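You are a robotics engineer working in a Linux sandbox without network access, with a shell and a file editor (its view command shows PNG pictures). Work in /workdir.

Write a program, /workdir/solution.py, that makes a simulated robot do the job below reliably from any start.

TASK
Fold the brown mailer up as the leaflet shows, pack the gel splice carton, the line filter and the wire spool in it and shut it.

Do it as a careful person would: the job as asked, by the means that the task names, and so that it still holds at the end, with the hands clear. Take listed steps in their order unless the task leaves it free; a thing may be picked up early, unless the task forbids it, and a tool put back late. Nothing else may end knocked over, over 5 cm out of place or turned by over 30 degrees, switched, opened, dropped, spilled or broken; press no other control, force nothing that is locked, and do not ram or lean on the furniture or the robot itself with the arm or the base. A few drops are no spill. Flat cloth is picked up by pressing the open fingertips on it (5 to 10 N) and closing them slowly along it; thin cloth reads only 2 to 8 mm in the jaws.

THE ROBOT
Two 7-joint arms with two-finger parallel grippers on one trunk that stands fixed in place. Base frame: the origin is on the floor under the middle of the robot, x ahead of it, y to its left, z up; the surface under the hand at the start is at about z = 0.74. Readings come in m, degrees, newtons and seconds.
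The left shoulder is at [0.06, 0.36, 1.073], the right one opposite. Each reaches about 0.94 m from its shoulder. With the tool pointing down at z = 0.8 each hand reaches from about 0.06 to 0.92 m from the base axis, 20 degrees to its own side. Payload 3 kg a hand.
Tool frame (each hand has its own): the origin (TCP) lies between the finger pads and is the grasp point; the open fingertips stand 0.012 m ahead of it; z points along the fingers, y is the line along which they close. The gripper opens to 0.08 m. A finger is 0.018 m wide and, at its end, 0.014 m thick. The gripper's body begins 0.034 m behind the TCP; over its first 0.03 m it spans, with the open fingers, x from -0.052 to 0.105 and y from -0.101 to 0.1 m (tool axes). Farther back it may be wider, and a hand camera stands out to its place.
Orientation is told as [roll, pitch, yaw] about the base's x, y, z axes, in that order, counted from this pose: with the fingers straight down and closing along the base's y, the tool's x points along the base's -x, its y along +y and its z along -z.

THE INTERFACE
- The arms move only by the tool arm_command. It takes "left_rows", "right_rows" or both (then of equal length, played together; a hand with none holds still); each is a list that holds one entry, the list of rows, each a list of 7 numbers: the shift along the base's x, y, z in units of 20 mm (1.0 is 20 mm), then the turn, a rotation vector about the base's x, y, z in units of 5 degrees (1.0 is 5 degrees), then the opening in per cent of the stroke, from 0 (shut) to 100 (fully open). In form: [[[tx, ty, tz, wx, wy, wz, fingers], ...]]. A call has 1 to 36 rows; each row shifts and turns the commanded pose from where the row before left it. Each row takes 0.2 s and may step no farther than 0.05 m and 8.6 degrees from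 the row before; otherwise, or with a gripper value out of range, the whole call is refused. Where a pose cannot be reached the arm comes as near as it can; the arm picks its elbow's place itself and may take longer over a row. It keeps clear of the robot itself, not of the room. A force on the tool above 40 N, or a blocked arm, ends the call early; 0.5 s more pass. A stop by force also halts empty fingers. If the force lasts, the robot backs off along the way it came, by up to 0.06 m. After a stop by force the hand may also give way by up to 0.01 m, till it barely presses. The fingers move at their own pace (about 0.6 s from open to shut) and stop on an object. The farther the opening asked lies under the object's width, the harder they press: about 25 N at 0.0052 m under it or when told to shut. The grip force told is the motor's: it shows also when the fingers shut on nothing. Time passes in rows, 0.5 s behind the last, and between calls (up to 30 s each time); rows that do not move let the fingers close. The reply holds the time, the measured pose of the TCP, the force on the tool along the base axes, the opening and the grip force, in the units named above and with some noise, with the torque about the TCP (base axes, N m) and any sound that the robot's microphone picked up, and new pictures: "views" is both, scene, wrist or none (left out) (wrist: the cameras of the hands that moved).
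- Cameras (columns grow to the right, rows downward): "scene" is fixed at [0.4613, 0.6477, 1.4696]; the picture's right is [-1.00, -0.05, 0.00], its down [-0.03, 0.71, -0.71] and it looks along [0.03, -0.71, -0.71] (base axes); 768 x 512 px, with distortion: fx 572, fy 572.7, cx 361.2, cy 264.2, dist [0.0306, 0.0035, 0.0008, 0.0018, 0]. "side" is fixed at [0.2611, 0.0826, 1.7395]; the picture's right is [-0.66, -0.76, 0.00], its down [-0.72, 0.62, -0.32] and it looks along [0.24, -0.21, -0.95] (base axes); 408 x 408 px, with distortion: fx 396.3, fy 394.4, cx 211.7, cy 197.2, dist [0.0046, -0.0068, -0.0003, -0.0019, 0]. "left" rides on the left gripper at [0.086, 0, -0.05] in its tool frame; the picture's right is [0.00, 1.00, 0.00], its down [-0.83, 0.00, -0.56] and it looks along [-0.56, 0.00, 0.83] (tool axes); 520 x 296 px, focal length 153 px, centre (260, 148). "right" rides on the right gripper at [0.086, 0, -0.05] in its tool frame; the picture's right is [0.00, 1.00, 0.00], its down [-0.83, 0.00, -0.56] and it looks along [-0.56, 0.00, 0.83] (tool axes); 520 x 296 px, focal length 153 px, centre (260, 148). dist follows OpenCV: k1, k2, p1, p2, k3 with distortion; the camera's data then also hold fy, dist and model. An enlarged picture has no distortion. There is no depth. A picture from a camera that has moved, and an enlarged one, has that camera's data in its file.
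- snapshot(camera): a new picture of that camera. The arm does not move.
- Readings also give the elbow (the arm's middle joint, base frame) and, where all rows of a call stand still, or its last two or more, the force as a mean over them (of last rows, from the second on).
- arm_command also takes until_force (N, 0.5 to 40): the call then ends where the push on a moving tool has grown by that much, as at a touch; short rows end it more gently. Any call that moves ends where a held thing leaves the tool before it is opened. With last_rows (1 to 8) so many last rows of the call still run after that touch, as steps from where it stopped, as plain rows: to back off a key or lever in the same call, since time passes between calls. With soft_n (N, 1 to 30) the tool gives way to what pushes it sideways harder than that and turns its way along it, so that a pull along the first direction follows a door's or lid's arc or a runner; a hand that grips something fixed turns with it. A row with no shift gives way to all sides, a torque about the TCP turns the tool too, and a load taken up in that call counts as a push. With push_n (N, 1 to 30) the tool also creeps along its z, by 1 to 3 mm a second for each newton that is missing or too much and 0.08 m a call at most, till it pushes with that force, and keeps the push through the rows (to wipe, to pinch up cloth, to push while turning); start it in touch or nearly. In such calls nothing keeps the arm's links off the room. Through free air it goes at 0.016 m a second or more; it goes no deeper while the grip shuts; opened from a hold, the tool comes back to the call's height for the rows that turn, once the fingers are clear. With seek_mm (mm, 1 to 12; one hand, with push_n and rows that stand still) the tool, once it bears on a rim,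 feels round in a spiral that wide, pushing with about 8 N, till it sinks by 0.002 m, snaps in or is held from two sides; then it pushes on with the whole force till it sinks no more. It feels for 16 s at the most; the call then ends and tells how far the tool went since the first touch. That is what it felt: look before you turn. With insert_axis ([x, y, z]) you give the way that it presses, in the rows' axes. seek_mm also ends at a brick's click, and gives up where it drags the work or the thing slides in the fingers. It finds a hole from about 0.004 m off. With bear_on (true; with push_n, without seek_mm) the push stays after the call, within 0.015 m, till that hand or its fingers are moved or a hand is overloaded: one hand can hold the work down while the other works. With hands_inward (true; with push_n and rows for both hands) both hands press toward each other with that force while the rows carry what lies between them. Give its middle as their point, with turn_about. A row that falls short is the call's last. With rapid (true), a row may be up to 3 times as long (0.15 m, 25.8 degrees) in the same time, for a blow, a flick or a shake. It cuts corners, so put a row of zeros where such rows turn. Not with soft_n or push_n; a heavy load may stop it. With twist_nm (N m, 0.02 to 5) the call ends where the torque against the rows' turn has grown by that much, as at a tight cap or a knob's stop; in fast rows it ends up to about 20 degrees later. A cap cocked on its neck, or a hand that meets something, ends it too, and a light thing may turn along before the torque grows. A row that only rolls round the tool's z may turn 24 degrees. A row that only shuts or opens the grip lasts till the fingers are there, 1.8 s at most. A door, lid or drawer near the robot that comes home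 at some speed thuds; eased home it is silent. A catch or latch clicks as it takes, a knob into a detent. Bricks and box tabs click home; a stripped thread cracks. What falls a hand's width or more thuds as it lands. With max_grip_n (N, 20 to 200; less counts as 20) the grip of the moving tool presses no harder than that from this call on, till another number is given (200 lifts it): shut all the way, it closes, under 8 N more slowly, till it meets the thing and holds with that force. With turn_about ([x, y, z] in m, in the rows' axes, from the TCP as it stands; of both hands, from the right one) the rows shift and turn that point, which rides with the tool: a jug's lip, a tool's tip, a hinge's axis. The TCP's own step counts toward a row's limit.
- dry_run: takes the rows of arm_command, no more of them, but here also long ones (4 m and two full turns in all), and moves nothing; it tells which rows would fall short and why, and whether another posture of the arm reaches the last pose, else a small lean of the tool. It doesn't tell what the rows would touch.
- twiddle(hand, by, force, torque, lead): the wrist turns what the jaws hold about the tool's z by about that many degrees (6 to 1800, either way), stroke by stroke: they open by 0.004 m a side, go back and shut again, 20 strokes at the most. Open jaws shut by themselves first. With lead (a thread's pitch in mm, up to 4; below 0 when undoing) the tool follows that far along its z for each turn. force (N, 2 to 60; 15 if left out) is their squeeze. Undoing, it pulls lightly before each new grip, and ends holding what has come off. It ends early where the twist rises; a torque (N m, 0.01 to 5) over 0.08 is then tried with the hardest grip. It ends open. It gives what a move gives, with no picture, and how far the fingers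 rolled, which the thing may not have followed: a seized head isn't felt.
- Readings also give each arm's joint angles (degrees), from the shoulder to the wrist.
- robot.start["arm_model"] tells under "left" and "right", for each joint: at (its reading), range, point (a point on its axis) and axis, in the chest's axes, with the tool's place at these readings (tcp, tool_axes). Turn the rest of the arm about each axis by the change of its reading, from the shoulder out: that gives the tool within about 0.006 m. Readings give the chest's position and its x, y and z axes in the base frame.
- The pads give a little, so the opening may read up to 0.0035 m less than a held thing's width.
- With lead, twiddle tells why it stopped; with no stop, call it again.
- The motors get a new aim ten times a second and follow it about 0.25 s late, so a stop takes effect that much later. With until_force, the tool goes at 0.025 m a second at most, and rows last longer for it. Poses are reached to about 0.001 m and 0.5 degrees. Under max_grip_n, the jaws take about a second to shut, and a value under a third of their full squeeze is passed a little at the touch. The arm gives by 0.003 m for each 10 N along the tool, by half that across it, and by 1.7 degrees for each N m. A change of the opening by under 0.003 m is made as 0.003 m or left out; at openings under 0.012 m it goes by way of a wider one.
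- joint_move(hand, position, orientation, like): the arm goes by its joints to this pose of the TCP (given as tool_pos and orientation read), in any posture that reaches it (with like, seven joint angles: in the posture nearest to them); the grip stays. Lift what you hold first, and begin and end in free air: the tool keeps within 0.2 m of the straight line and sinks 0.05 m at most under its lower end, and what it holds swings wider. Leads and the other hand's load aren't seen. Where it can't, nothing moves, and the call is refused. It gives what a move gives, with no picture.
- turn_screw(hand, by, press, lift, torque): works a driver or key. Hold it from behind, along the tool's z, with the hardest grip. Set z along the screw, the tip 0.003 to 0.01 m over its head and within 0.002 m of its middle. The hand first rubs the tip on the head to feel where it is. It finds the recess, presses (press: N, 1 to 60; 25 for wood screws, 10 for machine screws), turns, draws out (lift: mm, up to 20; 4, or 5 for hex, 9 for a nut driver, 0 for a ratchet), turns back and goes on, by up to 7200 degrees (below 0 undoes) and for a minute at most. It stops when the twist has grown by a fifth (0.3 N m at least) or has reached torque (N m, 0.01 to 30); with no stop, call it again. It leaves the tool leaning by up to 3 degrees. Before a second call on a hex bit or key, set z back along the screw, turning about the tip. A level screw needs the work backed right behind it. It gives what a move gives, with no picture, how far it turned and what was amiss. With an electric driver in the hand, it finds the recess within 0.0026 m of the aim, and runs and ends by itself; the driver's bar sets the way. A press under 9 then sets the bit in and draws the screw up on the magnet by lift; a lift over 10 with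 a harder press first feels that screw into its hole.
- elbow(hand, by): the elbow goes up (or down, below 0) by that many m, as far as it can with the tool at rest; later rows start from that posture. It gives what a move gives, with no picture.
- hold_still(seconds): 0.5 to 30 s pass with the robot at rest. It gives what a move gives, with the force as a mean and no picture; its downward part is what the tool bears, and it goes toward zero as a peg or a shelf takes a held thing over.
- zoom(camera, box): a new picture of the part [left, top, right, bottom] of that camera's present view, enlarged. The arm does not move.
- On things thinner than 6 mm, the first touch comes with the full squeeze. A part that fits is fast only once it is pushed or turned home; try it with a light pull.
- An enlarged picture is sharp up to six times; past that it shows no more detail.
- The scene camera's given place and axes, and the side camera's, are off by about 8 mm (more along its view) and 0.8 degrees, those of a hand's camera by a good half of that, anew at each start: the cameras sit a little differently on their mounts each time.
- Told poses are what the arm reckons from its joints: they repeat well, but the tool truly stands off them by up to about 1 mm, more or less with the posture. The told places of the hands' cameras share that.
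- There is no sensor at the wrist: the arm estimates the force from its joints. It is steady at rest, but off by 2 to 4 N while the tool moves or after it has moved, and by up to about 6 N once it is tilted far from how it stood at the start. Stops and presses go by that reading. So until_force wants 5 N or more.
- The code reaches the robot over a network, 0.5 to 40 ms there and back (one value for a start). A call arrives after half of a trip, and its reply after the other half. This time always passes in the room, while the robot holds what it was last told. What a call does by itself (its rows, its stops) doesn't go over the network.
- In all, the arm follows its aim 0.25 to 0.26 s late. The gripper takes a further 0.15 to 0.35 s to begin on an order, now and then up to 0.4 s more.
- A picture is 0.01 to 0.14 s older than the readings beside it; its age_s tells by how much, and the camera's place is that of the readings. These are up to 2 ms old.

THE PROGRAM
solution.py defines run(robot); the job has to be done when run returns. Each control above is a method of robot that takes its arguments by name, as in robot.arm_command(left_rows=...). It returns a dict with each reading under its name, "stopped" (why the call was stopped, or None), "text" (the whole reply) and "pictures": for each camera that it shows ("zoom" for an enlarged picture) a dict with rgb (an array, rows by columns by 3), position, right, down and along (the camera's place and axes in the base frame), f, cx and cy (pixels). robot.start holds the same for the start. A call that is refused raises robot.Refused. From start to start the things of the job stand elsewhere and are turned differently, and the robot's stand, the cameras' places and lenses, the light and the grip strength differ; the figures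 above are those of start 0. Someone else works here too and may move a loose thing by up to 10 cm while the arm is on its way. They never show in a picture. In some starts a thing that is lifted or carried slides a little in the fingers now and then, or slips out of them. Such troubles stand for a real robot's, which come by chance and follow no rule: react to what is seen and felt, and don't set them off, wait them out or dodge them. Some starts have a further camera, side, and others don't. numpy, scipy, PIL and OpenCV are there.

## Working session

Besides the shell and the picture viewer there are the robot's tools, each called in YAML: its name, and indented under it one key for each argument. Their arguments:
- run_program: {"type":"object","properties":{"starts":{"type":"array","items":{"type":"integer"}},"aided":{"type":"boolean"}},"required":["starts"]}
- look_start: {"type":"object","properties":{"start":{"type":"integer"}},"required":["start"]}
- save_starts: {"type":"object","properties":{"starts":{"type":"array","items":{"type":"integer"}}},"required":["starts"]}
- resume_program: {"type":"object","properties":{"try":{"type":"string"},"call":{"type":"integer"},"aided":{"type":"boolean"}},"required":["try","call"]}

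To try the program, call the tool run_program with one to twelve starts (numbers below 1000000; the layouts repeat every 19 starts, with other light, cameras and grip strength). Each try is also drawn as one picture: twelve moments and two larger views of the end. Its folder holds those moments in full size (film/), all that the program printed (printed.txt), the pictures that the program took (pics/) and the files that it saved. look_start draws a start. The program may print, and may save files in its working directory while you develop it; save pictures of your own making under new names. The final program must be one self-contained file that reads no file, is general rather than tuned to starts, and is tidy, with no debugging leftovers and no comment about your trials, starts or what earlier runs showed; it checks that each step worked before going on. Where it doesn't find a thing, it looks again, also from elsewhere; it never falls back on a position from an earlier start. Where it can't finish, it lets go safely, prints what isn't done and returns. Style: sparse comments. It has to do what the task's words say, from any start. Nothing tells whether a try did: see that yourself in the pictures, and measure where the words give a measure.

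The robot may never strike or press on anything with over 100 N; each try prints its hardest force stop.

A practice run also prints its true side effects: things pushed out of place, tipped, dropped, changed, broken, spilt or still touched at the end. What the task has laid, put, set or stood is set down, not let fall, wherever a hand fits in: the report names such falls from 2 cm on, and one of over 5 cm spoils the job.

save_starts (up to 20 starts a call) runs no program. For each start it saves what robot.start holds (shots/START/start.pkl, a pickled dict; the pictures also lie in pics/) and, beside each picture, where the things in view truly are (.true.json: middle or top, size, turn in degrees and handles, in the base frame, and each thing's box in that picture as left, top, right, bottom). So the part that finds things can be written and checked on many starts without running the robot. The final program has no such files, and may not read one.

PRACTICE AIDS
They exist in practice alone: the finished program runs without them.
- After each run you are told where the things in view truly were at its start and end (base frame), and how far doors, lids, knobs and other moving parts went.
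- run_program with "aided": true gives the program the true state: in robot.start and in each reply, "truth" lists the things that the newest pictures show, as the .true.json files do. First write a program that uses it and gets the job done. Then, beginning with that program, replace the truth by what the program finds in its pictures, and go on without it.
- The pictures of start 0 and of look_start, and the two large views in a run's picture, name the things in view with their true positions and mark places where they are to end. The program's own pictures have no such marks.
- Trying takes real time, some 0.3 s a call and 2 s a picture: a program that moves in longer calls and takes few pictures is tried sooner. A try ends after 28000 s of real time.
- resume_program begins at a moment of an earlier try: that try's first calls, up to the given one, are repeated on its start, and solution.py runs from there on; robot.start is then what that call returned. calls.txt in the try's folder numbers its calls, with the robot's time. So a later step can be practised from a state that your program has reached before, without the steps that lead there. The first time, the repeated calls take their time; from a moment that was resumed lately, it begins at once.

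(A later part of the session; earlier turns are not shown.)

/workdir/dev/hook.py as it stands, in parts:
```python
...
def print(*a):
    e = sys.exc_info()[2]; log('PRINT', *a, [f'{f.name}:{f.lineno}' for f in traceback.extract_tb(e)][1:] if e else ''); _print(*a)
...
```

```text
truly, at the end (base frame, m): brown mailer middle [0.337, 0.027, 0.742], turned -90.0 degrees; gel splice carton middle [0.529, -0.257, 0.748], turned 180.0 degrees; brown mailer inside top [0.341, 0.027, 0.743], turned -90.0 degrees; line filter middle [0.65, -0.188, 0.749], turned 180.0 degrees; wire spool middle [0.582, 0.331, 0.748], turned -114.0 degrees; brown mailer left back ear middle [0.421, 0.135, 0.742], turned to 0.1 degrees (shut 90.0, open 0.0); brown mailer left outer wall middle [0.337, 0.149, 0.742], turned to 0.1 degrees (shut 90.0, open 0.0); brown mailer left wall top middle [0.337, 0.186, 0.742], turned to -0.0 degrees (shut 90.0, open 0.0); brown mailer right inner wall middle [0.337, -0.168, 0.742], turned to -0.0 degrees (shut 90.0, open 0.0); brown mailer left inner wall middle [0.337, 0.222, 0.742], turned to -0.0 degrees (shut 90.0, open 0.0); brown mailer back wall middle [0.422, 0.027, 0.742], turned to 0.0 degrees (shut 90.0, open 0.0); brown mailer right wall top middle [0.337, -0.132, 0.742], turned to -0.0 degrees (shut 90.0, open 0.0); brown mailer left lid wing middle [0.505, 0.129, 0.742], turned to 0.0 degrees (shut 90.0, open 0.0); brown mailer left front ear middle [0.254, 0.135, 0.742], turned to 0.0 degrees (shut 90.0, open 0.0); brown mailer lid middle [0.506, 0.027, 0.742], turned to -0.0 degrees (shut 90.0, open 0.0); brown mailer front wall middle [0.252, 0.027, 0.742], turned to 0.9 degrees (shut 90.0, open 0.0)
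truly, parts that move: brown mailer left inner wall turns from 90 (shut) to 0 (open) degrees: -0 at the start, -0 to -0 on the way, -0 at the end; brown mailer left back ear turns from 90 (shut) to 0 (open) degrees: 0 at the start, 0 to 0.1 on the way, 0.1 at the end; brown mailer left wall top turns from 90 (shut) to 0 (open) degrees: -0 at the start, -0 to -0 on the way, -0 at the end; brown mailer left lid wing turns from 90 (shut) to 0 (open) degrees: 0 at the start, 0 to 0 on the way, 0 at the end; brown mailer left outer wall turns from 90 (shut) to 0 (open) degrees: -0 at the start, -0 to 0.1 on the way, 0.1 at the end; brown mailer right lid wing turns from 90 (shut) to 0 (open) degrees: 0 at the start, 0 to 0 on the way, 0 at the end; brown mailer left front ear turns from 90 (shut) to 0 (open) degrees: -0 at the start, -0 to -0 on the way, 0 at the end; brown mailer lid turns from 90 (shut) to 0 (open) degrees: -0 at the start, -0 to -0 on the way, -0 at the end
raise the front wall: the front fold does not hold
raise the front wall: the front fold does not hold
raise the front wall: the front fold does not hold
raise the front wall: the front fold does not hold
TROUBLE 171 Trouble('failed: raise the front wall') []

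start 17: the program ran to its end; ended at 972 s after 674 calls; force stops 0; side effects: none; picture: runs/061_start17/film.png
truly, at the start (base frame, m): brown mailer middle [0.42, 0.002, 0.741], turned -65.0 degrees; gel splice carton middle [0.418, -0.287, 0.748], turned -90.0 degrees; brown mailer inside top [0.424, 0.004, 0.743], turned -65.0 degrees; line filter middle [0.346, -0.206, 0.749], turned -74.0 degrees; wire spool middle [0.622, 0.276, 0.748], turned 34.0 degrees; brown mailer left lid wing middle [0.53, 0.165, 0.741], turned to 0.0 degrees (shut 90.0, open 0.0); brown mailer left back ear middle [0.45, 0.135, 0.741], turned to 0.0 degrees (shut 90.0, open 0.0); brown mailer lid middle [0.573, 0.073, 0.741], turned to -0.0 degrees (shut 90.0, open 0.0); brown mailer tuck flap middle [0.645, 0.106, 0.741], turned to -0.0 degrees (shut 90.0, open 0.0); brown mailer left wall top middle [0.353, 0.146, 0.741], turned to -0.0 degrees (shut 90.0, open 0.0); brown mailer back wall middle [0.497, 0.038, 0.741], turned to -0.0 degrees (shut 90.0, open 0.0); brown mailer left outer wall middle [0.369, 0.113, 0.741], turned to -0.0 degrees (shut 90.0, open 0.0); brown mailer left inner wall middle [0.338, 0.179, 0.741], turned to -0.0 degrees (shut 90.0, open 0.0); brown mailer right lid wing middle [0.615, -0.02, 0.741], turned to 0.0 degrees (shut 90.0, open 0.0); brown mailer left front ear middle [0.299, 0.064, 0.741], turned to -0.0 degrees (shut 90.0, open 0.0); brown mailer right inner wall middle [0.502, -0.175, 0.741], turned to -0.0 degrees (shut 90.0, open 0.0)
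truly, at the end (base frame, m): brown mailer middle [0.428, 0.026, 0.741], turned -89.0 degrees; gel splice carton middle [0.429, 0.004, 0.751], turned -179.0 degrees; brown mailer inside top [0.432, 0.026, 0.743], turned -89.0 degrees; line filter middle [0.646, -0.222, 0.749], turned 1.0 degrees; wire spool middle [0.622, 0.276, 0.748], turned 34.0 degrees; brown mailer right lid wing middle [0.481, -0.075, 0.858], turned to 7.5 degrees (shut 90.0, open 0.0); brown mailer tuck flap middle [0.486, 0.027, 0.938], turned to -0.0 degrees (shut 90.0, open 0.0); brown mailer right wall top middle [0.43, -0.06, 0.808], turned to 91.6 degrees (shut 90.0, open 0.0); brown mailer lid middle [0.483, 0.027, 0.858], turned to -1.4 degrees (shut 90.0, open 0.0); brown mailer right outer wall middle [0.43, -0.063, 0.775], turned to 89.6 degrees (shut 90.0, open 0.0); brown mailer right back ear middle [0.459, -0.059, 0.774], turned to 89.4 degrees (shut 90.0, open 0.0); brown mailer right inner wall middle [0.43, -0.056, 0.776], turned to 87.8 degrees (shut 90.0, open 0.0); brown mailer right front ear middle [0.401, -0.06, 0.774], turned to 89.4 degrees (shut 90.0, open 0.0); brown mailer left lid wing middle [0.481, 0.128, 0.858], turned to -0.9 degrees (shut 90.0, open 0.0); brown mailer back wall middle [0.48, 0.027, 0.775], turned to 89.1 degrees (shut 90.0, open 0.0); brown mailer left wall top middle [0.426, 0.111, 0.808], turned to 93.5 degrees (shut 90.0, open 0.0)
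truly, parts that move: brown mailer left lid wing turns from 90 (shut) to 0 (open) degrees: 0 at the start, -1 to 1.3 on the way, -0.9 at the end; brown mailer left back ear turns from 90 (shut) to 0 (open) degrees: 0 at the start, 0 to 154.3 on the way, 89.4 at the end; brown mailer lid turns from 90 (shut) to 0 (open) degrees: -0 at the start, -12.5 to 1.7 on the way, -1.4 at the end; brown mailer tuck flap turns from 90 (shut) to 0 (open) degrees: -0 at the start, -0 to -0 on the way, -0 at the end; brown mailer left wall top turns from 90 (shut) to 0 (open) degrees: -0 at the start, -0 to 98.4 on the way, 93.5 at the end; brown mailer back wall turns from 90 (shut) to 0 (open) degrees: -0 at the start, -0.3 to 89.7 on the way, 89.1 at the end; brown mailer left outer wall turns from 90 (shut) to 0 (open) degrees: -0 at the start, -0 to 90.4 on the way, 89.6 at the end; brown mailer left inner wall turns from 90 (shut) to 0 (open) degrees: -0 at the start, -0 to 109.3 on the way, 85.9 at the end
pack the line filter: the line filter cannot be gripped
pack the line filter: the line filter cannot be gripped
pack the line filter: the line filter cannot be gripped
pack the line filter: the line filter cannot be gripped
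TROUBLE 674 Trouble('failed: pack the line filter') []
```

```bash
cd /workdir; for s in 0 4 13; do echo "=== $s"; awk '/raise the back wall ->/{f=1} /lock the left side ->|TROUBLE/{if(f){print; exit}} f' runs/061_start$s/log.txt | sed -E 's/ box \[[^]]*\] [-0-9.]+ t0//; s/front=[0-9]+ //' | cut -c1-170 | head -34; done
```

```text
=== 0
## 161 raise the back wall -> 4 t310
   ! 174 row 3 (right hand): the held thing left the tool; the commanded
   ! 178 row 3 (right hand): the held thing left the tool; the commanded
   ! 179 row 1 (right hand): the held thing left the tool; the commanded
.183 l[-69 76 159] w2.9/26 F[-5 3 23] r[87 -6 51] w8.8/24 F[6 -5 4] back=80 lid=-3 RT=62 RI=118
.185 l[-69 77 159] w2.9/25 F[-4 3 25] r[85 -5 52] w14.3/1 F[2 1 2] back=79 lid=-2 RT=63 RI=108
.187 l[-69 77 159] w2.9/25 F[-3 3 25] r[85 -5 44] w14.3/2 F[1 0 2] back=79 lid=-2 RT=64 RI=108
.189 l[-69 77 159] w2.9/25 F[-4 3 25] r[87 -5 43] w8.8/25 F[7 -3 3] back=79 lid=-3 RT=63 RI=116
.191 l[-69 76 159] w2.9/25 F[-5 3 25] r[87 -5 43] w8.8/25 F[13 -7 26] back=79 lid=-3 RT=63 RI=116
.193 l[-69 76 159] w2.9/25 F[-5 3 24] r[85 -5 38] w14.3/0 F[11 -7 24] back=79 lid=-3 RT=64 RI=111
.195 l[-69 77 159] w2.9/25 F[-3 4 25] r[86 -6 48] w14.3/1 F[0 -2 1] box [ 1 -10 3] 0.2 t2 back=79 RT=62 RI=112
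.197 l[-69 77 159] w2.9/25 F[-3 4 25] r[86 -6 48] w9.9/2 F[4 -2 3] box [ 1 -10 3] 0.2 t2 back=79 RT=63 RI=116
.199 l[-69 74 159] w2.9/25 F[-4 8 24] r[86 -6 48] w9.9/3 F[3 -3 3] box [ 2 -10 2] 0.2 t1 back=80 RT=63 RI=116
.201 l[-69 73 160] w2.9/25 F[-5 7 23] r[86 -6 48] w9.9/2 F[4 -3 3] box [ 2 -10 2] 0.2 t1 back=80 RT=63 RI=116
.203 l[-69 73 160] w2.9/25 F[-5 5 21] r[86 -6 48] w14.1/0 F[0 0 1] back=80 lid=-2 RT=63 RI=112
.205 l[-69 73 160] w2.9/26 F[-5 5 21] r[85 -6 41] w14.1/1 F[0 1 0] back=80 lid=-2 RT=64 RI=110
.207 l[-69 73 159] w2.9/25 F[-5 4 22] r[87 -7 40] w9.0/25 F[4 -3 2] back=80 lid=-2 RT=64 RI=116
.209 l[-69 73 159] w2.9/25 F[-6 4 21] r[87 -7 40] w9.0/25 F[10 -10 29] back=80 lid=-2 RT=64 RI=116
.211 l[-69 72 159] w2.9/26 F[-6 3 22] r[85 -6 38] w14.3/0 F[ 7 -10 31] back=80 lid=-3 RT=69 RI=106
.213 l[-69 73 159] w2.9/25 F[-5 4 23] r[86 -6 49] w14.3/1 F[-1 -1 -1] back=80 lid=-3 RT=64 RI=110
.215 l[-69 73 159] w2.9/26 F[-5 4 23] r[87 -7 49] w9.5/2 F[2 -2 -2] back=80 lid=-3 RT=64 RI=115
.217 l[-69 69 160] w2.9/25 F[-4 4 23] r[87 -7 49] w9.5/2 F[2 -2 -2] back=81 lid=-3 RT=64 RI=115
.219 l[-69 69 160] w2.9/25 F[-4 4 22] r[87 -7 49] w9.5/2 F[2 -3 -2] back=82 lid=-4 RT=64 RI=115
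.221 l[-69 69 160] w2.9/25 F[-4 3 22] r[86 -7 49] w14.7/1 F[0 0 0] back=82 lid=-4 RT=65 RI=109
.223 l[-69 69 160] w2.9/25 F[-4 4 22] r[86 -6 41] w14.5/0 F[0 -1 3] back=82 lid=-4 RT=70 RI=106
.225 l[-69 69 160] w2.9/25 F[-5 4 21] r[86 -7 41] w9.0/25 F[2 -3 0] back=81 lid=-4 RT=68 RI=112
.227 l[-69 68 160] w2.9/25 F[-6 5 23] r[87 -7 40] w9.2/25 F[ 9 -11 27] back=81 lid=-4 RT=73 RI=108
   ! 228 heard: click
.229 l[-69 68 160] w2.9/25 F[-7 3 21] r[85 -5 36] w14.3/0 F[6 -9 27] back=82 lid=-5 RT=81 RI=98
240 seen [-4.5 132.2] 1.9 a0.98 m0 err [-3.3 0.1] -0.2 back=85 lid=0/-1 RW=7/6
## 241 lock the right side -> 5 t405
246 seen [-1. 133.7] 2.3 a0.98 m42 err [0.2 0.4] 0.2 front=89/88 back=86/87 lid=-1/-1 RW=6/6
   ! 267 row 5 (left hand): the held thing left the tool; the commanded 
.270 l[-85 -5 51] w10.1/5 F[-3 0 2] r[68 63 156] w2.6/25 F[0 -3 17] box [-1 -1 3] -0.2 t1 back=86 LT=69 LI=109
=== 4
## 151 raise the back wall -> 4 t282
   ! 168 row 3 (right hand): the held thing left the tool; the commanded
   ! 168 heard: click
.171 l[-68 67 156] w2.6/39 F[3 2 23] r[85 -6 50] w9.9/4 F[3 -2 -1] back=90 lid=-15 RT=79 RI=100
.173 l[-68 67 156] w2.6/38 F[3 2 22] r[85 -6 50] w13.9/0 F[2 -1 -1] back=90 lid=-15 RT=80 RI=100
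.175 l[-68 67 156] w2.6/39 F[3 2 23] r[84 -6 43] w13.9/0 F[1 -1 1] back=90 lid=-15 RT=80 RI=100
.177 l[-69 67 156] w2.6/39 F[2 2 22] r[85 -6 43] w9.0/39 F[2 -2 1] back=90 lid=-15 RT=80 RI=100
.179 l[-69 67 155] w2.6/39 F[2 2 25] r[85 -6 42] w9.2/39 F[7 -8 29] back=90 lid=-15 RT=80 RI=100
.181 l[-69 67 156] w2.6/39 F[1 4 25] r[83 -5 36] w14.3/0 F[6 -7 27] back=90 lid=-14 RT=92 RI=87
192 seen [1.1 96.4] 0.6 a0.90 m121 err [-0.2 0.7] -0.2 back=89 lid=-6/-6 RW=6/6
## 193 lock the right side -> 5 t343
198 seen [2.6 95.2] 1.5 a0.97 m42 err [0.2 0.4] 0.7 front=89/88 back=88/89 lid=-6/-6 RW=5/5
   ! 220 row 4 (left hand): the held thing left the tool; the commanded 
   ! 222 row 4 (left hand): the held thing left the tool; the commanded 
.223 l[-86 -6 51] w9.5/6 F[0 0 0] r[72 65 156] w2.6/39 F[2 0 19] back=88 lid=-5 LT=72 LI=108
.225 l[-85 -6 50] w9.5/6 F[-4 -3 3] r[72 65 156] w2.6/39 F[3 -1 19] back=88 lid=-6 LT=73 LI=107
.227 l[-86 -6 50] w14.3/0 F[0 -1 0] r[72 65 156] w2.6/39 F[3 -2 20] back=88 lid=-5 LT=77 LI=102
.229 l[-85 -4 42] w14.3/0 F[1 -1 1] r[72 66 156] w2.6/39 F[3 -2 19] back=88 lid=-5 LT=78 LI=102
.231 l[-86 -5 42] w9.0/39 F[-1 -2 2] r[72 66 156] w2.6/39 F[3 -1 20] back=88 lid=-5 LT=79 LI=101
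.233 l[-85 -5 41] w9.0/39 F[-9 -9 32] r[72 66 156] w2.6/39 F[3 -1 17] back=88 lid=-6 LT=79 LI=101
   ! 234 heard: click
.235 l[-83 -4 35] w14.7/2 F[-5 -9 28] r[72 65 156] w2.6/39 F[5 -3 17] back=88 lid=-6 LT=93 LI=86
246 seen [4.4 95.6] 1.4 a0.97 m241 err [1. -0.1] 0.6 back=89/89 lid=-6/-6 RW=6/6
## 247 lock the left side -> 6 t420
=== 13
## 144 raise the back wall -> 4 t292
   ! 161 row 3 (right hand): the held thing left the tool; the commanded
   ! 161 heard: click
.164 l[-69 70 156] w2.6/32 F[1 6 23] r[85 -5 50] w9.9/2 F[3 -1 1] box [0 -8 2] -0.5 t1 back=87 lid=-10 RT=82 RI=98
.166 l[-69 70 156] w2.6/32 F[1 6 23] r[84 -5 50] w13.9/0 F[2 -2 0] box [0 -8 3] -0.5 t1 back=87 lid=-10 RT=82 RI=97
.168 l[-69 70 156] w2.6/32 F[1 6 23] r[85 -5 42] w13.9/0 F[0 -1 0] box [0 -8 3] -0.5 t1 back=87 lid=-10 RT=82 RI=97
.170 l[-69 70 156] w2.6/32 F[1 5 23] r[85 -5 41] w9.2/32 F[2 -1 -1] box [0 -8 2] -0.5 t1 back=87 lid=-10 RT=83 RI=97
.172 l[-69 69 156] w2.6/32 F[-1 5 23] r[85 -6 40] w9.2/32 F[ 8 -11 27] back=87 lid=-11 RT=83 RI=97
.174 l[-69 69 156] w2.6/32 F[0 4 24] r[83 -4 35] w14.2/0 F[4 -7 29] back=86 lid=-10 RT=94 RI=85
185 seen [ 6.3 163.6] 1.3 a0.98 m0 err [-0.7 1.7] 0.3 back=86 lid=0/-2 RW=7/7
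## 186 lock the right side -> 5 t352
191 seen [ 8.9 162.5] 1.2 a0.94 m62 err [1.8 -0.4] 0.2 front=90/89 back=85/87 lid=0/-0 RW=5/5
   ! 213 row 4 (left hand): the held thing left the tool; the commanded 
.216 l[-86 -5 50] w10.9/4 F[-4 -1 0] r[69 66 156] w2.6/31 F[1 -2 17] box [-2 -1 4] -0.2 t3 back=87 lid=2 LT=69 LI=108
.218 l[-84 -5 50] w14.2/1 F[-2 -1 -1] r[69 66 156] w2.6/31 F[0 -1 17] box [-2 -1 5] -0.2 t3 back=87 lid=2 LT=73 LI=100
.220 l[-85 -5 43] w14.9/3 F[-2 -2 3] r[69 65 156] w2.6/32 F[0 -2 18] box [-2 0 2] -0.2 t1 back=85 LT=74 LI=99
.222 l[-86 -5 43] w8.9/32 F[-3 -2 4] r[70 65 157] w2.6/32 F[2 -2 19] back=85 LT=69 LI=111
.224 l[-86 -5 43] w8.9/32 F[-9 -7 27] r[70 65 156] w2.6/32 F[2 -2 18] back=85 LT=70 LI=110
.226 l[-83 -5 37] w14.5/1 F[-4 -4 28] r[70 65 156] w2.6/32 F[3 -2 18] back=85 LT=70 LI=109
.228 l[-87 -6 49] w13.9/0 F[0 -1 -1] r[70 66 156] w2.6/32 F[1 0 18] box [-1 0 4] -0.2 t2 back=86 LT=70 LI=109
.230 l[-86 -6 49] w10.6/1 F[3 -1 -1] r[70 66 156] w2.6/32 F[1 -1 18] box [-2 0 4] -0.2 t3 back=87 LT=69 LI=109
.232 l[-86 -6 48] w10.6/1 F[3 -1 -2] r[70 63 156] w2.6/32 F[1 1 18] box [-2 1 3] -0.2 t2 back=88 LT=69 LI=109
.234 l[-86 -6 48] w10.6/1 F[2 -1 -1] r[70 63 156] w2.6/32 F[1 0 20] box [-2 1 3] -0.2 t2 back=88 LT=69 LI=109
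.236 l[-86 -6 49] w14.5/0 F[1 -1 0] r[70 63 156] w2.6/32 F[0 0 23] box [-2 0 3] -0.2 t2 back=88 LT=70 LI=109
.238 l[-87 -6 40] w14.5/0 F[-1 1 0] r[70 62 156] w2.6/32 F[1 -1 21] box [-2 0 3] -0.2 t1 back=88 LT=70 LI=109
.240 l[-87 -6 40] w8.9/32 F[0 1 0] r[70 62 156] w2.6/32 F[0 -1 20] box [-2 0 3] -0.2 t1 back=88 LT=69 LI=111
.242 l[-86 -7 39] w8.9/32 F[-5 -10 27] r[70 61 157] w2.6/32 F[2 -1 20] back=87 LT=70 LI=110
.244 l[-86 -5 37] w13.9/0 F[-4 -5 25] r[70 61 157] w2.6/32 F[3 -1 23] back=87 LT=70 LI=109
.246 l[-87 -7 47] w13.9/0 F[0 0 0] r[70 62 156] w2.6/32 F[2 -1 24] box [-2 0 2] -0.2 t1 back=87 LT=70 LI=109
.248 l[-86 -6 48] w9.2/12 F[-1 0 -1] r[70 63 156] w2.6/32 F[3 -1 23] box [-2 0 3] -0.2 t2 back=87 LT=70 LI=110
.250 l[-86 -7 47] w9.2/8 F[-1 -2 0] r[70 59 156] w2.6/32 F[2 1 25] back=88 LT=70 LI=110
.252 l[-86 -6 48] w9.2/14 F[-1 0 0] r[70 59 156] w2.6/32 F[3 1 22] back=88 lid=-2 LT=70 LI=110
.254 l[-86 -7 47] w14.2/0 F[0 0 0] r[70 59 156] w2.6/31 F[2 0 21] back=89 lid=-2 LT=70 LI=109
.256 l[-86 -7 39] w14.2/0 F[0 0 1] r[70 59 156] w2.6/32 F[2 0 20] back=89 lid=-2 LT=70 LI=109
```

```bash
cd /workdir && for s in 2 3 10 15; do echo "=== $s"; grep -B5 -m1 "ran into" runs/061_start$s/log.txt | sed -E 's/ box \[[^]]*\] [-0-9.]+ t0//; s/front=[0-9]+ //' | cut -c1-220; done; echo; grep -h "out of reach" runs/061_start{1,6,10,13}/log.txt | cut -c1-230 | awk 'NR<=22'
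```

```text
=== 2
.340 l[-84 -5 45] w13.9/1 F[0 0 0] r[72 62 157] w2.8/35 F[1 3 19] box [-1 -1 2] -0.4 t1 back=86 LT=72 LI=102
.342 l[-85 -5 44] w8.9/34 F[-4 -1 0] r[73 62 157] w2.8/35 F[2 1 18] box [0 0 2] -0.4 t1 back=86 LT=69 LI=111
.344 l[-85 -5 43] w9.0/35 F[-9 -11 28] r[73 62 157] w2.8/35 F[2 1 18] back=86 LT=69 LI=111
   ! 345 row 1 (left hand): the force on the tool passed its limit at 40
.346 l[-84 -5 38] w14.0/0 F[-1 -1 1] r[74 62 157] w2.8/35 F[3 2 1] back=87 LT=70 LI=109
PRINT lock the left side: a hand ran into something ['side:1351', 'roll_side:1195', 'g:1507', 'seat:1214', 'lean_on:199', 'insist:182', 'go:177', 'move:172']
=== 3
.198 l[-70 70 156] w2.8/40 F[2 3 25] r[83 -5 44] w14.3/3 F[-2 -1 4] back=85 lid=-8 RT=73 RI=100
.200 l[-70 70 156] w2.8/40 F[1 3 24] r[85 -5 44] w9.0/40 F[2 -4 6] back=85 lid=-8 RT=69 RI=111
.202 l[-70 70 156] w2.8/40 F[0 3 24] r[85 -5 44] w9.0/40 F[8 -9 27] back=85 lid=-8 RT=69 RI=111
   ! 203 row 2 (right hand): the force on the tool passed its limit at 4
.204 l[-72 71 156] w2.5/40 F[0 0 -2] r[82 -6 38] w14.3/2 F[0 -3 3] back=81 lid=-4 RT=72 RI=102
PRINT lock the right side: a hand ran into something ['side:1351', 'roll_side:1195', 'g:1507', 'seat:1214', 'lean_on:199', 'insist:182', 'go:177', 'move:172']
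=== 10
.264 l[-85 -5 42] w14.6/0 F[1 1 -1] r[73 60 157] w2.7/41 F[-2 3 17] box [-1 -1 2] 0.7 t1 back=87 LT=70 LI=108
.266 l[-86 -5 42] w8.8/40 F[-2 0 -1] r[73 60 157] w2.7/41 F[-1 3 17] back=87 LT=69 LI=111
.268 l[-85 -5 41] w8.8/41 F[-5 -6 26] r[73 60 157] w2.7/41 F[2 1 22] back=87 LT=69 LI=111
   ! 269 row 1 (left hand): the force on the tool passed its limit at 40
.270 l[-83 -4 38] w17.4/0 F[2 2 1] r[73 60 157] w2.7/41 F[-2 4 6] back=87 LT=72 LI=102
PRINT lock the left side: a hand ran into something ['side:1351', 'roll_side:1195', 'g:1507', 'seat:1214', 'lean_on:199', 'insist:182', 'go:177', 'move:172']
=== 15
.230 l[-84 -4 42] w14.1/0 F[-1 2 1] r[73 64 158] w3.0/31 F[0 2 17] box [-1 0 2] 0.3 t1 back=87 LT=71 LI=104
.232 l[-85 -5 42] w8.9/31 F[-3 2 0] r[73 64 158] w3.0/31 F[1 1 17] box [-1 1 2] 0.3 t1 back=87 LT=69 LI=111
.234 l[-85 -5 41] w9.2/31 F[-6 -5 26] r[73 63 158] w3.0/30 F[5 -1 19] back=87 LT=70 LI=110
   ! 235 row 1 (left hand): the force on the tool passed its limit at 40
.236 l[-84 -4 38] w14.1/0 F[-1 0 4] r[74 64 158] w3.0/31 F[-1 1 0] back=87 LT=70 LI=107
PRINT lock the left side: a hand ran into something ['side:1351', 'roll_side:1195', 'g:1507', 'seat:1214', 'lean_on:199', 'insist:182', 'go:177', 'move:172']

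   ! 325 right hand out of reach, approached as far as the arm can: row 13 (row 13: joint
PRINT fold in the left wing: a pose is out of reach ['wing:1370', 'fold_wings_and_tuck:1265', 'go:177', 'move:170']
   ! 331 right hand out of reach, approached as far as the arm can: row 1 (row 1: joint 4
PRINT fold in the left wing: a pose is out of reach ['recover:1401', 'release:1396', 'withdraw:1022', 'travel:250', 'move:170']
   ! 332 right hand out of reach, approached as far as the arm can: row 1 (row 1: joint 4
PRINT fold in the left wing: a pose is out of reach ['recover:1401', 'release:1396', 'withdraw:1021', 'go:177', 'move:170']
   ! 333 right hand out of reach, approached as far as the arm can: row 1 (row 1: joint 4
PRINT fold in the left wing: a pose is out of reach ['recover:1401', 'release:1396', 'withdraw:1021', 'go:177', 'move:170']
   ! 334 right hand out of reach, approached as far as the arm can: row 1 (row 1: joint 4
PRINT clear the right hand: a pose is out of reach ['release:1396', 'withdraw:1021', 'go:177', 'move:170']
   ! 236 right hand out of reach, approached as far as the arm can: row 2 (row 2: joint 1
PRINT raise the front wall: a pose is out of reach ['front:1318', 'raise_front_wall:1060', 'withdraw:1022', 'travel:250', 'move:170']
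   ! 240 right hand out of reach, approached as far as the arm can: row 1 (row 1: joint 1
PRINT raise the front wall: a pose is out of reach ['recover:1401', 'release:1396', 'withdraw:1021', 'go:177', 'move:170']
   ! 241 right hand out of reach, approached as far as the arm can: row 1 (row 1: joint 1
PRINT clear the right hand: a pose is out of reach ['release:1396', 'withdraw:1021', 'go:177', 'move:170']
   ! 421 right hand out of reach, approached as far as the arm can: row 10 (row 10: joint
PRINT fold in the left wing: a pose is out of reach ['wing:1370', 'fold_wings_and_tuck:1265', 'go:177', 'move:170']
   ! 448 right hand out of reach, approached as far as the arm can: row 13 (row 13: joint
PRINT fold in the left wing: a pose is out of reach ['wing:1370', 'fold_wings_and_tuck:1265', 'go:177', 'move:170']
   ! 292 left hand out of reach, approached as far as the arm can: row 1 (row 1: joint 1 
PRINT lock the left side: a pose is out of reach ['side:1351', 'roll_side:1194', 'insist:182', 'go:177', 'move:170']
```

```bash
cd /workdir && for s in 0 1 2 3 4 10 12 13 15 17; do f=runs/061_start$s/log.txt; echo "== $s: $(grep -B2 'raise the back wall ->' $f | head -2 | sed -E 's/err [^a-z]*//; s/front=[^ ]*//' | tr '\n' '|' | cut -c1-150)"; awk '/raise the back wall ->/{f=1} f&&/^\./{if(!n++)print "  R", $0} f&&/click/{printf "  click@%s\n",$2} /lock the right side ->/{g=1} g&&/^\./{if(!m++)print "  L", $0}' $f | sed -E 's/front=[0-9]+ //; s/F\[[^]]*\]//g' | cut -c1-130; done
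```

```text
== 0: 148 seen [ 1.4 151.7] 0.2 a0.98 m1159 |160 seen [-4. 142.5] -0.1 a0.91 m0  back=85/85 lid=-8/-8 RO=16 RW=10/9|
  R .183 l[-69 76 159] w2.9/26  r[87 -6 51] w8.8/24  box [ 2 -10 2] 0.2 t0 back=80 lid=-3 RT=62 RI=118
  click@228
  L .270 l[-85 -5 51] w10.1/5  r[68 63 156] w2.6/25  box [-1 -1 3] -0.2 t1 back=86 LT=69 LI=109
  click@277
== 1: 120 seen [ 1.3 168.5] 0.3 a0.98 m2243 |132 seen [-1.4 158.4] 0.3 a0.96 m18  back=88/88 lid=-11/-12 RO=16 RW=10/10|
  R .153 l[-70 76 156] w2.7/26  r[86 -5 50] w10.0/8  box [1 -5 2] 0.9 t0 back=82 lid=-5 RT=69 RI=110
  click@162
  L .206 l[-85 -4 51] w10.5/6  r[70 62 156] w2.7/26  box [-1 1 3] -0.1 t1 back=87 LT=69 LI=108
  click@213
== 2: 249 seen [5.1 79.5] -0.3 a0.98 m331 |261 seen [5.2 77. ] 0.1 a0.94 m21  back=92/92 lid=-15/-15 RO=17 RW=11/10|
  R .282 l[-70 68 154] w2.6/35  r[86 -5 51] w10.1/1  box [1 -6 2] -0.2 t0 back=88 lid=-11 RT=69 RI=109
  click@293
  L .336 l[-85 -5 50] w10.1/3  r[72 62 157] w2.8/35  box [-1 -1 3] -0.4 t2 back=87 LT=69 LI=110
  click@397
== 3: 161 seen [-25.5 153.3] 0.1 a0.92 m3372 |173 seen [-28.9 150. ] -0.0 a0.93 m21  back=89/90 lid=-12/-13 RO=15 RW=10/10|
  R .194 l[-70 70 156] w2.8/40  r[85 -6 51] w9.8/10  box [1 -8 2] -0.0 t0 back=85 lid=-9 RT=69 RI=110
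== 4: 138 seen [ 4.3 103.9] 0.4 a0.95 m652 |150 seen [ 1.9 100.8] 0.5 a0.90 m0  back=93/93 lid=-17/-16 RO=16 RW=10/10|
  click@168
  R .171 l[-68 67 156] w2.6/39  r[85 -6 50] w9.9/4  box [0 -6 2] -0.7 t0 back=90 lid=-15 RT=79 RI=100
  L .223 l[-86 -6 51] w9.5/6  r[72 65 156] w2.6/39  box [0 0 2] -0.7 t0 back=88 lid=-5 LT=72 LI=108
  click@234
== 10: 170 seen [-24. 156.] -0.8 a0.98 m1245 |182 seen [-23.2 151.9] -1.0 a0.94 m219  back=92/92 lid=-15/-15 RO=16 RW=10/10|
  R .203 l[-72 69 155] w2.6/41  r[85 -6 50] w9.7/4  box [0 -6 2] 0.3 t1 back=87 lid=-10 RT=74 RI=106
  click@214
  L .258 l[-86 -5 50] w9.5/4  r[73 60 157] w2.7/41  box [-1 -1 2] 0.7 t1 back=87 LT=74 LI=107
  click@320
== 12: 174 seen [ 4.7 108.8] -0.3 a0.97 m1027 |186 seen [ 3.4 105.7] 0.1 a0.91 m9  back=92/93 lid=-14/-16 RO=15 RW=11/10|
  R .206 l[-70 69 152] w2.7/23  r[88 -3 49] w10.0/1  box [3 -2 2] 0.7 t0 back=91 lid=-15 RT=79 RI=100
  click@207
  L .258 l[-86 -4 50] w10.7/4  r[68 61 157] w2.7/23  box [-1 -1 1] 0.2 t0 back=88 lid=-5 LT=69 LI=108
  click@265
== 13: 131 seen [ 6.8 171.2] -0.1 a0.98 m3748 |143 seen [ 6.6 168.2] 0.4 a0.91 m0  back=89/89 lid=-12/-12 RO=16 RW=11/11|
  click@161
  R .164 l[-69 70 156] w2.6/32  r[85 -5 50] w9.9/2  box [0 -8 2] -0.5 t1 back=87 lid=-10 RT=82 RI=98
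  L .216 l[-86 -5 50] w10.9/4  r[69 66 156] w2.6/31  box [-2 -1 4] -0.2 t3 back=87 lid=2 LT=69 LI=108
== 15: 139 seen [-25.3 152.8] -0.5 a0.93 m141 |151 seen [-26.7 147.3] 0.2 a0.90 m0  back=90/90 lid=-14/-13 RO=16 RW=9/9|
  click@169
  R .172 l[-68 71 156] w2.6/31  r[84 -5 50] w9.6/3  box [-1 -9 4] -0.9 t3 back=87 lid=-8 RT=82 RI=97
  L .224 l[-86 -5 50] w12.6/2  r[73 64 158] w3.0/31  box [-2 0 3] 0.3 t2 back=87 LT=70 LI=107
  click@341
== 17: 160 seen [-25.3 153.2] 0.1 a0.98 m404 |172 seen [-26.9 145.8] 0.1 a0.93 m86  back=89/90 lid=-12/-12 RO=16 RW=11/10|
  R .193 l[-71 72 156] w2.6/29  r[86 -6 49] w9.9/3  box [1 -7 2] 0.9 t0 back=84 lid=-7 RT=68 RI=110
  click@200
  L .244 l[-85 -5 50] w9.6/2  r[73 61 157] w2.6/29  box [0 -2 4] 0.2 t2 back=87 LT=79 LI=101
  click@249
```

```bash
cd /workdir && for s in 1 10; do awk '/pack the wire spool ->/{f=1} f' runs/061_start$s/log.txt | head -8 | cut -c1-170; done; head -c 600 runs/061_start6/calls.txt; echo; grep -n "^23[4-6]" runs/061_start6/calls.txt | cut -c1-300; python3 - <<'EOF'
import pickle,glob
d=pickle.load(open(sorted(glob.glob('shots/*/start.pkl'))[0],'rb'))
for h in ('left','right'): print(h,[j['range'] for j in d['arm_model'][h]['joints']] if 'joints' in d['arm_model'][h] else str(d['arm_model'][h])[:900])
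EOF
```

```text
## 290 pack the wire spool -> 9 t502
292 seen [-0.6 152.8] 0.8 a0.99 m830 err [-0.2 -1. ] -0.4 front=90 back=88/89 lid=1/-1 RW=7/7 g[20 2 11]0 l[-30 3 12]-1 w[22 -6 28]-80
311 seen [-1. 153.3] -0.1 a0.99 m487 err [-0.6 -1.6] -0.3 front=90/89 back=90 lid=-1/-1 RW=95/93 g[21 4 11]1 l[-28 4 12]0 w[23 -4 28]-79
## 312 fold in the right wing -> 10 t543
314 seen [-0.9 153.3] -0.1 a1.00 m532 err [-0.4 -1.6] -0.2 front=90/89 back=90 lid=-1/-1 RW=93/93 g[20 4 11]1 l[-29 4 12]0 w[22 -4 28]-79
   ! 325 right hand out of reach, approached as far as the arm can: row 13 (row 13: joint
PRINT fold in the left wing: a pose is out of reach ['wing:1370', 'fold_wings_and_tuck:1265', 'go:177', 'move:170']
   ! 331 right hand out of reach, approached as far as the arm can: row 1 (row 1: joint 4
## 386 pack the wire spool -> 9 t630
388 seen [-22.5 150.7] -0.8 a0.99 m768 err [0.3 0.4] -0.1 front=90 back=89/89 lid=-0/-1 RW=6/6 g[24 1 11]0 l[-25 1 12]0 w[23 -6 28]8
407 seen [-21.7 150.5] -1.1 a0.98 m536 err [1.1 0.2] -0.4 front=90 back=90/90 lid=-1/-1 RW=95/96 g[23 2 11]0 l[-26 2 12]0 w[22 -6 28]8
## 408 fold in the right wing -> 10 t672
410 seen [-21.6 150.7] -1.2 a0.98 m549 err [1.2 0.4] -0.5 front=90 back=90/90 lid=-1/-1 RW=93/96 g[23 2 11]0 l[-26 2 12]0 w[22 -6 28]8
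   ! 421 right hand out of reach, approached as far as the arm can: row 10 (row 10: joint
PRINT fold in the left wing: a pose is out of reach ['wing:1370', 'fold_wings_and_tuck:1265', 'go:177', 'move:170']
429 seen [-10. 153.2] -10.2 a0.63 m1710 err [0.9 -0. ] -0.5 front=90/90 back=91/91 lid=3/1 RW=93/96 g[23 1 11]-1 l[-27 2 12]0 w[22 -5 28]7
1 1.8 s arm_command
2 1.8 s zoom
3 1.8 s zoom
4 4.1 s arm_command
5 5.9 s arm_command
6 5.9 s zoom
7 10.1 s arm_command
8 10.1 s zoom
9 12.6 s arm_command
10 14.9 s arm_command
11 14.9 s zoom
12 19.1 s arm_command
13 19.1 s zoom
14 21.2 s hold_still
15 23.1 s arm_command
16 23.1 s zoom
17 24.4 s arm_command
18 26.3 s arm_command
19 29.0 s arm_command
20 30.5 s arm_command
21 32.8 s arm_command
22 33.7 s arm_command
23 35.2 s arm_command
24 36.8 s arm_command
25 37.7 s arm_command
26 38.6 s arm_command
27 38.6 s zoom
28 40.6 s arm_command
29 42.9 s arm_command
30 42.9 s zoom
31 45.4 s arm_comma
234:234 476.7 s arm_command
235:235 477.6 s arm_command
236:236 478.6 s arm_command
left {'at': [11.68, 7.81, 6.3, 119.0, -1.06, 53.23, 18.6], 'range': [[-164.0, 164.0], [-99.0, 99.0], [-164.0, 164.0], [6.0, 174.0], [-164.0, 164.0], [-33.0, 179.0], [-209.0, 119.0]], 'point': [[0.06, 0.36, 0.0], [0.06, 0.36, 0.0], [0.1021, 0.3513, 0.3131], [0.1798, 0.326, 0.3019], [0.5187, 0.2138, 0.1382], [0.5187, 0.2138, 0.1382], [0.6021, 0.1857, 0.0312]], 'axis': [[0.0, 0.0, -1.0], [0.2025, 0.9793, 0.0], [-0.1331, 0.0275, -0.9907], [0.3078, 0.9513, -0.0149], [-0.7594, 0.2551, 0.5985], [0.3183, 0.948, -0.0001], [-0.0001, 0.0001, 1.0]], 'slides': [False, False, False, False, False, False, False], 'tcp': [0.6021, 0.1857, -0.0688], 'tool_axes': [[-1.0, -0.0006, -0.0001], [-0.0006, 1.0, -0.0001], [0.0001, -0.0001, -1.0]]}
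right {'at': [5.88, 4.42, 4.74, 122.91, -0.45, 52.65, 10.86], 'range': [[-164.0, 164.0], [-99.0, 99.0], [-164.0, 164.0], [6.0, 174.0], [-164.0, 164.0], [-33.0, 179.0], [-209.0, 119.0]], 'point': [[0.06, -0.36, 0.0], [0.06, -0.36, 0.0], [0.0842, -0.3575, 0.3151], [0.1651, -0.3423, 0.3087], [0.5142, -0.2758, 0.1415], [0.5142, -0.2758, 0.1415], [0.6007, -0.2592, 0.0346]], 'axis': [[0.0, 0.0, 1.0], [-0.1024, 0.9947, 0.0], [0.0767, 0.0079, 0.997], [-0.1841, 0.9829, 0.0064], [0.781, 0.1502, -0.6062], [-0.1888, 0.982, 0.0001], [0.0005, 0.0002, -1.0]], 'slides': [False, False, False, False, False, False, False], 'tcp': [0.6007, -0.2592, -0.0654], 'tool_axes': [[-1.0, -0.0003, -0.0005], [-0.0003, 1.0, 0.0002], [0.0005, 0.0002, -1.0]]}
```

```bash
cd /workdir && cut -c1-150 runs/061_start6/log.txt | head -70
```

```text
13 spot gel splice carton [381.1 -244.4] 0.96 [2.1 -1.4]
13 spot line filter [648.1 -231.9] 0.83 [-0.9 -0.9]
13 spot wire spool [684.6 258.6] 0.96 [2.6 -1.4]
table (-332, 412) 286.1 (5+103j) 153.91193964051212
## 14 find the mailer and the parts -> 0 t21
16 spot gel splice carton [379.8 -245.1] 0.96 [0.8 -2.1]
27 spot gel splice carton [537.5 -372.5] 0.97 [-0.5 -2.5]
park gel splice carton [244.9 94.4] [371.7 252.5]
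30 seen [-57.1 266.5] -161.3 a0.98 m25 err [-0.9 -0.5] -0.5
33 spot line filter False 0.33 False
35 spot line filter [646.8 -232.6] 0.8 [-2.2 -1.6]
37 spot line filter False 0.31 False
39 spot line filter [646.8 -232.9] 0.8 [-2.2 -1.9]
41 spot line filter False 0.31 False
43 spot line filter [646.8 -232.6] 0.78 [-2.2 -1.6]
45 spot line filter False 0.31 False
47 spot line filter [647.3 -232.6] 0.8 [-1.7 -1.6]
49 spot line filter False 0.32 False
51 spot line filter [647.3 -232.6] 0.8 [-1.7 -1.6]
53 spot line filter False 0.31 False
55 spot line filter [646.1 -231.9] 0.8 [-2.9 -0.9]
PRINT raise the front wall: the line filter cannot be gripped ['front:1317', 'place_blank:972', 'take:913']
57 seen [-57.2 266.1] -160.9 a0.98 m37 err [-0.6 -0.2] -0.1
59 spot line filter False 0.33 False
61 spot line filter [646.8 -232.6] 0.79 [-2.2 -1.6]
63 spot line filter False 0.32 False
65 spot line filter [646.8 -232.6] 0.8 [-2.2 -1.6]
67 spot line filter False 0.33 False
69 spot line filter [646.8 -232.4] 0.79 [-2.2 -1.4]
71 spot line filter False 0.32 False
73 spot line filter [646.8 -232.9] 0.8 [-2.2 -1.9]
75 spot line filter False 0.31 False
77 spot line filter [646.8 -232.9] 0.79 [-2.2 -1.9]
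79 spot line filter False 0.32 False
81 spot line filter [646.8 -232.6] 0.79 [-2.2 -1.6]
PRINT raise the front wall: the line filter cannot be gripped ['front:1317', 'place_blank:972', 'take:913']
83 seen [-57. 265.8] -160.9 a0.98 m35 err [-0.7 0.2] -0.1
85 spot line filter False 0.36 False
87 spot line filter [646.8 -232.6] 0.8 [-2.2 -1.6]
89 spot line filter False 0.35 False
91 spot line filter False 0.48 False
94 spot line filter False 0 False
97 spot line filter False 0.32 False
100 spot line filter False 0.35 False
103 spot line filter [647.3 -231.4] 0.82 [-1.7 -0.4]
105 spot line filter False 0.36 False
107 spot line filter [646.8 -232.4] 0.79 [-2.2 -1.4]
109 spot line filter False 0.37 False
111 spot line filter [646.8 -232.4] 0.79 [-2.2 -1.4]
113 spot line filter False 0.37 False
115 spot line filter False 0.51 False
118 spot line filter False 0 False
121 spot line filter [648.3 -232.6] 0.8 [-0.7 -1.6]
123 spot line filter [647.1 -231.6] 0.84 [-1.9 -0.6]
134 spot line filter False 0.42 False
136 spot line filter False 0.51 False
139 spot line filter False 0 False
142 spot line filter [665.3 -308.6] 0.81 [-0.7 -0.6]
park line filter [230.6 361.7] [307.5 380.1]
145 seen [-57.4 266.4] -161.3 a0.98 m30 err [-0.5 -0.5] -0.5
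push left (-269+267j) (-54+180j) -118
155 seen [-35.1 191.3] -122.0 a1.00 m27 err [-0.6 0.1] -0.1
push right (119-18j) (-14+224j) -76
   ! 161 row 9 (right hand): the force on the tool changed by as much as
165 seen [-34.1 190.7] -121.2 a0.99 m78 err [-0.1 0.5] -0.4
push right (123-17j) (-13+223j) -76
174 seen [-44.2 230. ] -79.1 a0.98 m47 err [0.8 0.3] -0.3
push left (-151+365j) (16+104j) -34
185 seen [10.5 137.8] -48.7 a1.00 m0 err [0.1 -0.2] 0.2
push right (256+225j) (-40+143j) -4
```

```bash
cd /workdir && grep "spot" runs/061_start17/log.txt | tail -8 | cut -c1-100; grep -A8 "lock the left side ->" runs/061_start12/log.txt | cut -c1-150; grep -B12 -m1 "PRINT" runs/061_start16/log.txt | cut -c1-130;  grep -B4 -A3 -m1 "PRINT" runs/061_start2/log.txt | cut -c1-130; ls runs/061_start17/pics | tail -5; python3 - <<'EOF'
import cv2,numpy as np,glob
f=['runs/061_start6/pics/033_zoom.png','runs/061_start6/pics/035_zoom.png']+[x for x in sorted(glob.glob('runs/061_start17/pics/*zoom.png'))[-2:]]
I=[cv2.imread(x) for x in f]; print([i.shape for i in I])
cv2.imwrite('out/s.png',np.vstack([np.hstack(I[:2]),np.hstack(I[2:])]))
EOF
```

```text
655 spot line filter False 0.28 False
658 spot line filter [645.3 -221.1] 0.85 [-0.7 0.9]
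660 spot line filter False 0.4 False
662 spot line filter False 0.46 False
665 spot line filter False 0.35 False
668 spot line filter False 0.45 False
671 spot line filter False 0.26 False
674 spot line filter [644.8 -221.1] 0.85 [-1.2 0.9]
## 280 lock the left side -> 6 t504
283 spot gel splice carton [694.3 -288.6] 0.86 [-1.7 1.4]
   ! 288 row 8 (right hand): the held thing left the tool; the commanded
292 seen [ 2.3 102.6] -0.7 a0.97 m124 err [-2. -0.6] -0.5 front=90 back=87/89 lid=-2/-5 RW=4/4
294 seen [ 2.1 103.4] -0.7 a0.99 m204 err [-2.3 0.2] -0.5 front=90/89 back=88 lid=-2/-5 RW=4/4
296 seen [ 2.8 102.8] -0.8 a0.92 m106 err [-1.5 -0.5] -0.6 front=90 back=89/89 lid=-4/-5 RW=4/4
298 spot gel splice carton [513.8 -282.6] 0.86 [-1.2 2.4]
PRINT pack the gel splice carton: the gel splice carton is not in the mailer ['pack:1363']
300 seen [ 2. 102.7] -0.7 a0.97 m161 err [-2.3 -0.5] -0.5 front=90 back=87/89 lid=-2/-5 RW=4/4
33 spot line filter [592.9 -58.1] 0.88 [-2.1 -2.1]
44 spot line filter [648.4 -191.1] 0.84 [-1.6 -3.1]
park line filter [54.6 360.3] [187. 417.]
47 seen [-151. 135.3] -7.7 a0.99 m69 err [1.4 -0.8] -1.2
push left (-295+237j) (-48+99j) -8
55 seen [-48.4 103.6] -9.1 a1.00 m34 err [0.3 -3.8] -0.7
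push right (85+327j) (-55+104j) -2
64 seen [-52.7 103.4] -1.5 a0.97 m87 err [2.4 -2.9] -0.1
push left (-302+135j) (-23+103j) 1
73 seen [-23.6 106.6] -0.1 a0.97 m165 err [0.4 -1. ] -0.7
   ! 77 row 5 (left hand): the force on the tool changed by as much as 
91 seen [-23.5 108. ] -0.2 a0.96 m951 err [0.5 -0.5] -0.7
PRINT raise the front wall: the front fold does not hold ['front:1319', 'expect:716']
push right (203+174j) (3+106j) -1
136 seen [ 2.3 106.1] -0.8 a0.97 m132 err [0.1 1.5] 0.4
   ! 141 row 6 (left hand): the force on the tool changed by as much as 
155 seen [ 4.3 110.8] 0.4 a0.98 m1101 err [0.2 1.1] -0.5
PRINT raise the front wall: the front fold does not hold ['front:1319', 'expect:716']
157 seen [ 4.5 111.3] 0.7 a0.98 m412 err [0.3 1.6] -0.2
push right (204+178j) (3+108j) -1
166 seen [ 3.1 107.6] -1.3 a0.97 m154 err [0.8 1. ] -0.1
724_zoom.png
727_zoom.json
727_zoom.png
730_zoom.json
730_zoom.png[ WARN:0@0.019] global loadsave.cpp:275 findDecoder imread_('runs/061_start6/pics/035_zoom.png'): can't open/read file: check file path/integrity
Traceback (most recent call last):
  File "<stdin>", line 3, in <module>
AttributeError: 'NoneType' object has no attribute 'shape'
```

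View /workdir/out/s.png

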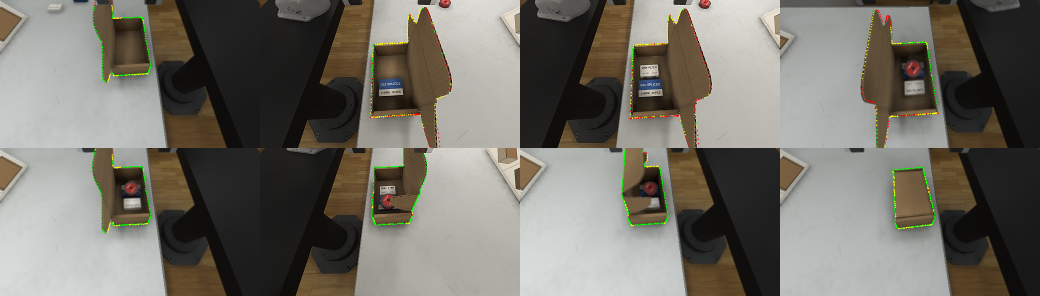

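```bash
cd /workdir && ls runs/061_start6/pics | grep "zoom.png" | head -14 | tr '\n' ' '; python3 - <<'EOF'
import cv2,numpy as np,glob
a=sorted(glob.glob('runs/061_start6/pics/*zoom.png')); b=sorted(glob.glob('runs/061_start17/pics/*zoom.png'))
f=[a[10],a[11],b[-6],b[-1]]; print(f)
I=[cv2.imread(x) for x in f]; print([i.shape for i in I])
cv2.imwrite('out/s.png',np.vstack([np.hstack(I[:2]),np.hstack(I[2:])]))
EOF
```

```text
002_zoom.png 003_zoom.png 007_zoom.png 009_zoom.png 013_zoom.png 016_zoom.png 019_zoom.png 033_zoom.png 037_zoom.png 041_zoom.png 043_zoom.png 046_zoom.png 048_zoom.png 051_zoom.png ['runs/061_start6/pics/043_zoom.png', 'runs/061_start6/pics/046_zoom.png', 'runs/061_start17/pics/716_zoom.png', 'runs/061_start17/pics/730_zoom.png']
[(296, 520, 3), (296, 520, 3), (296, 520, 3), (296, 520, 3)]
```

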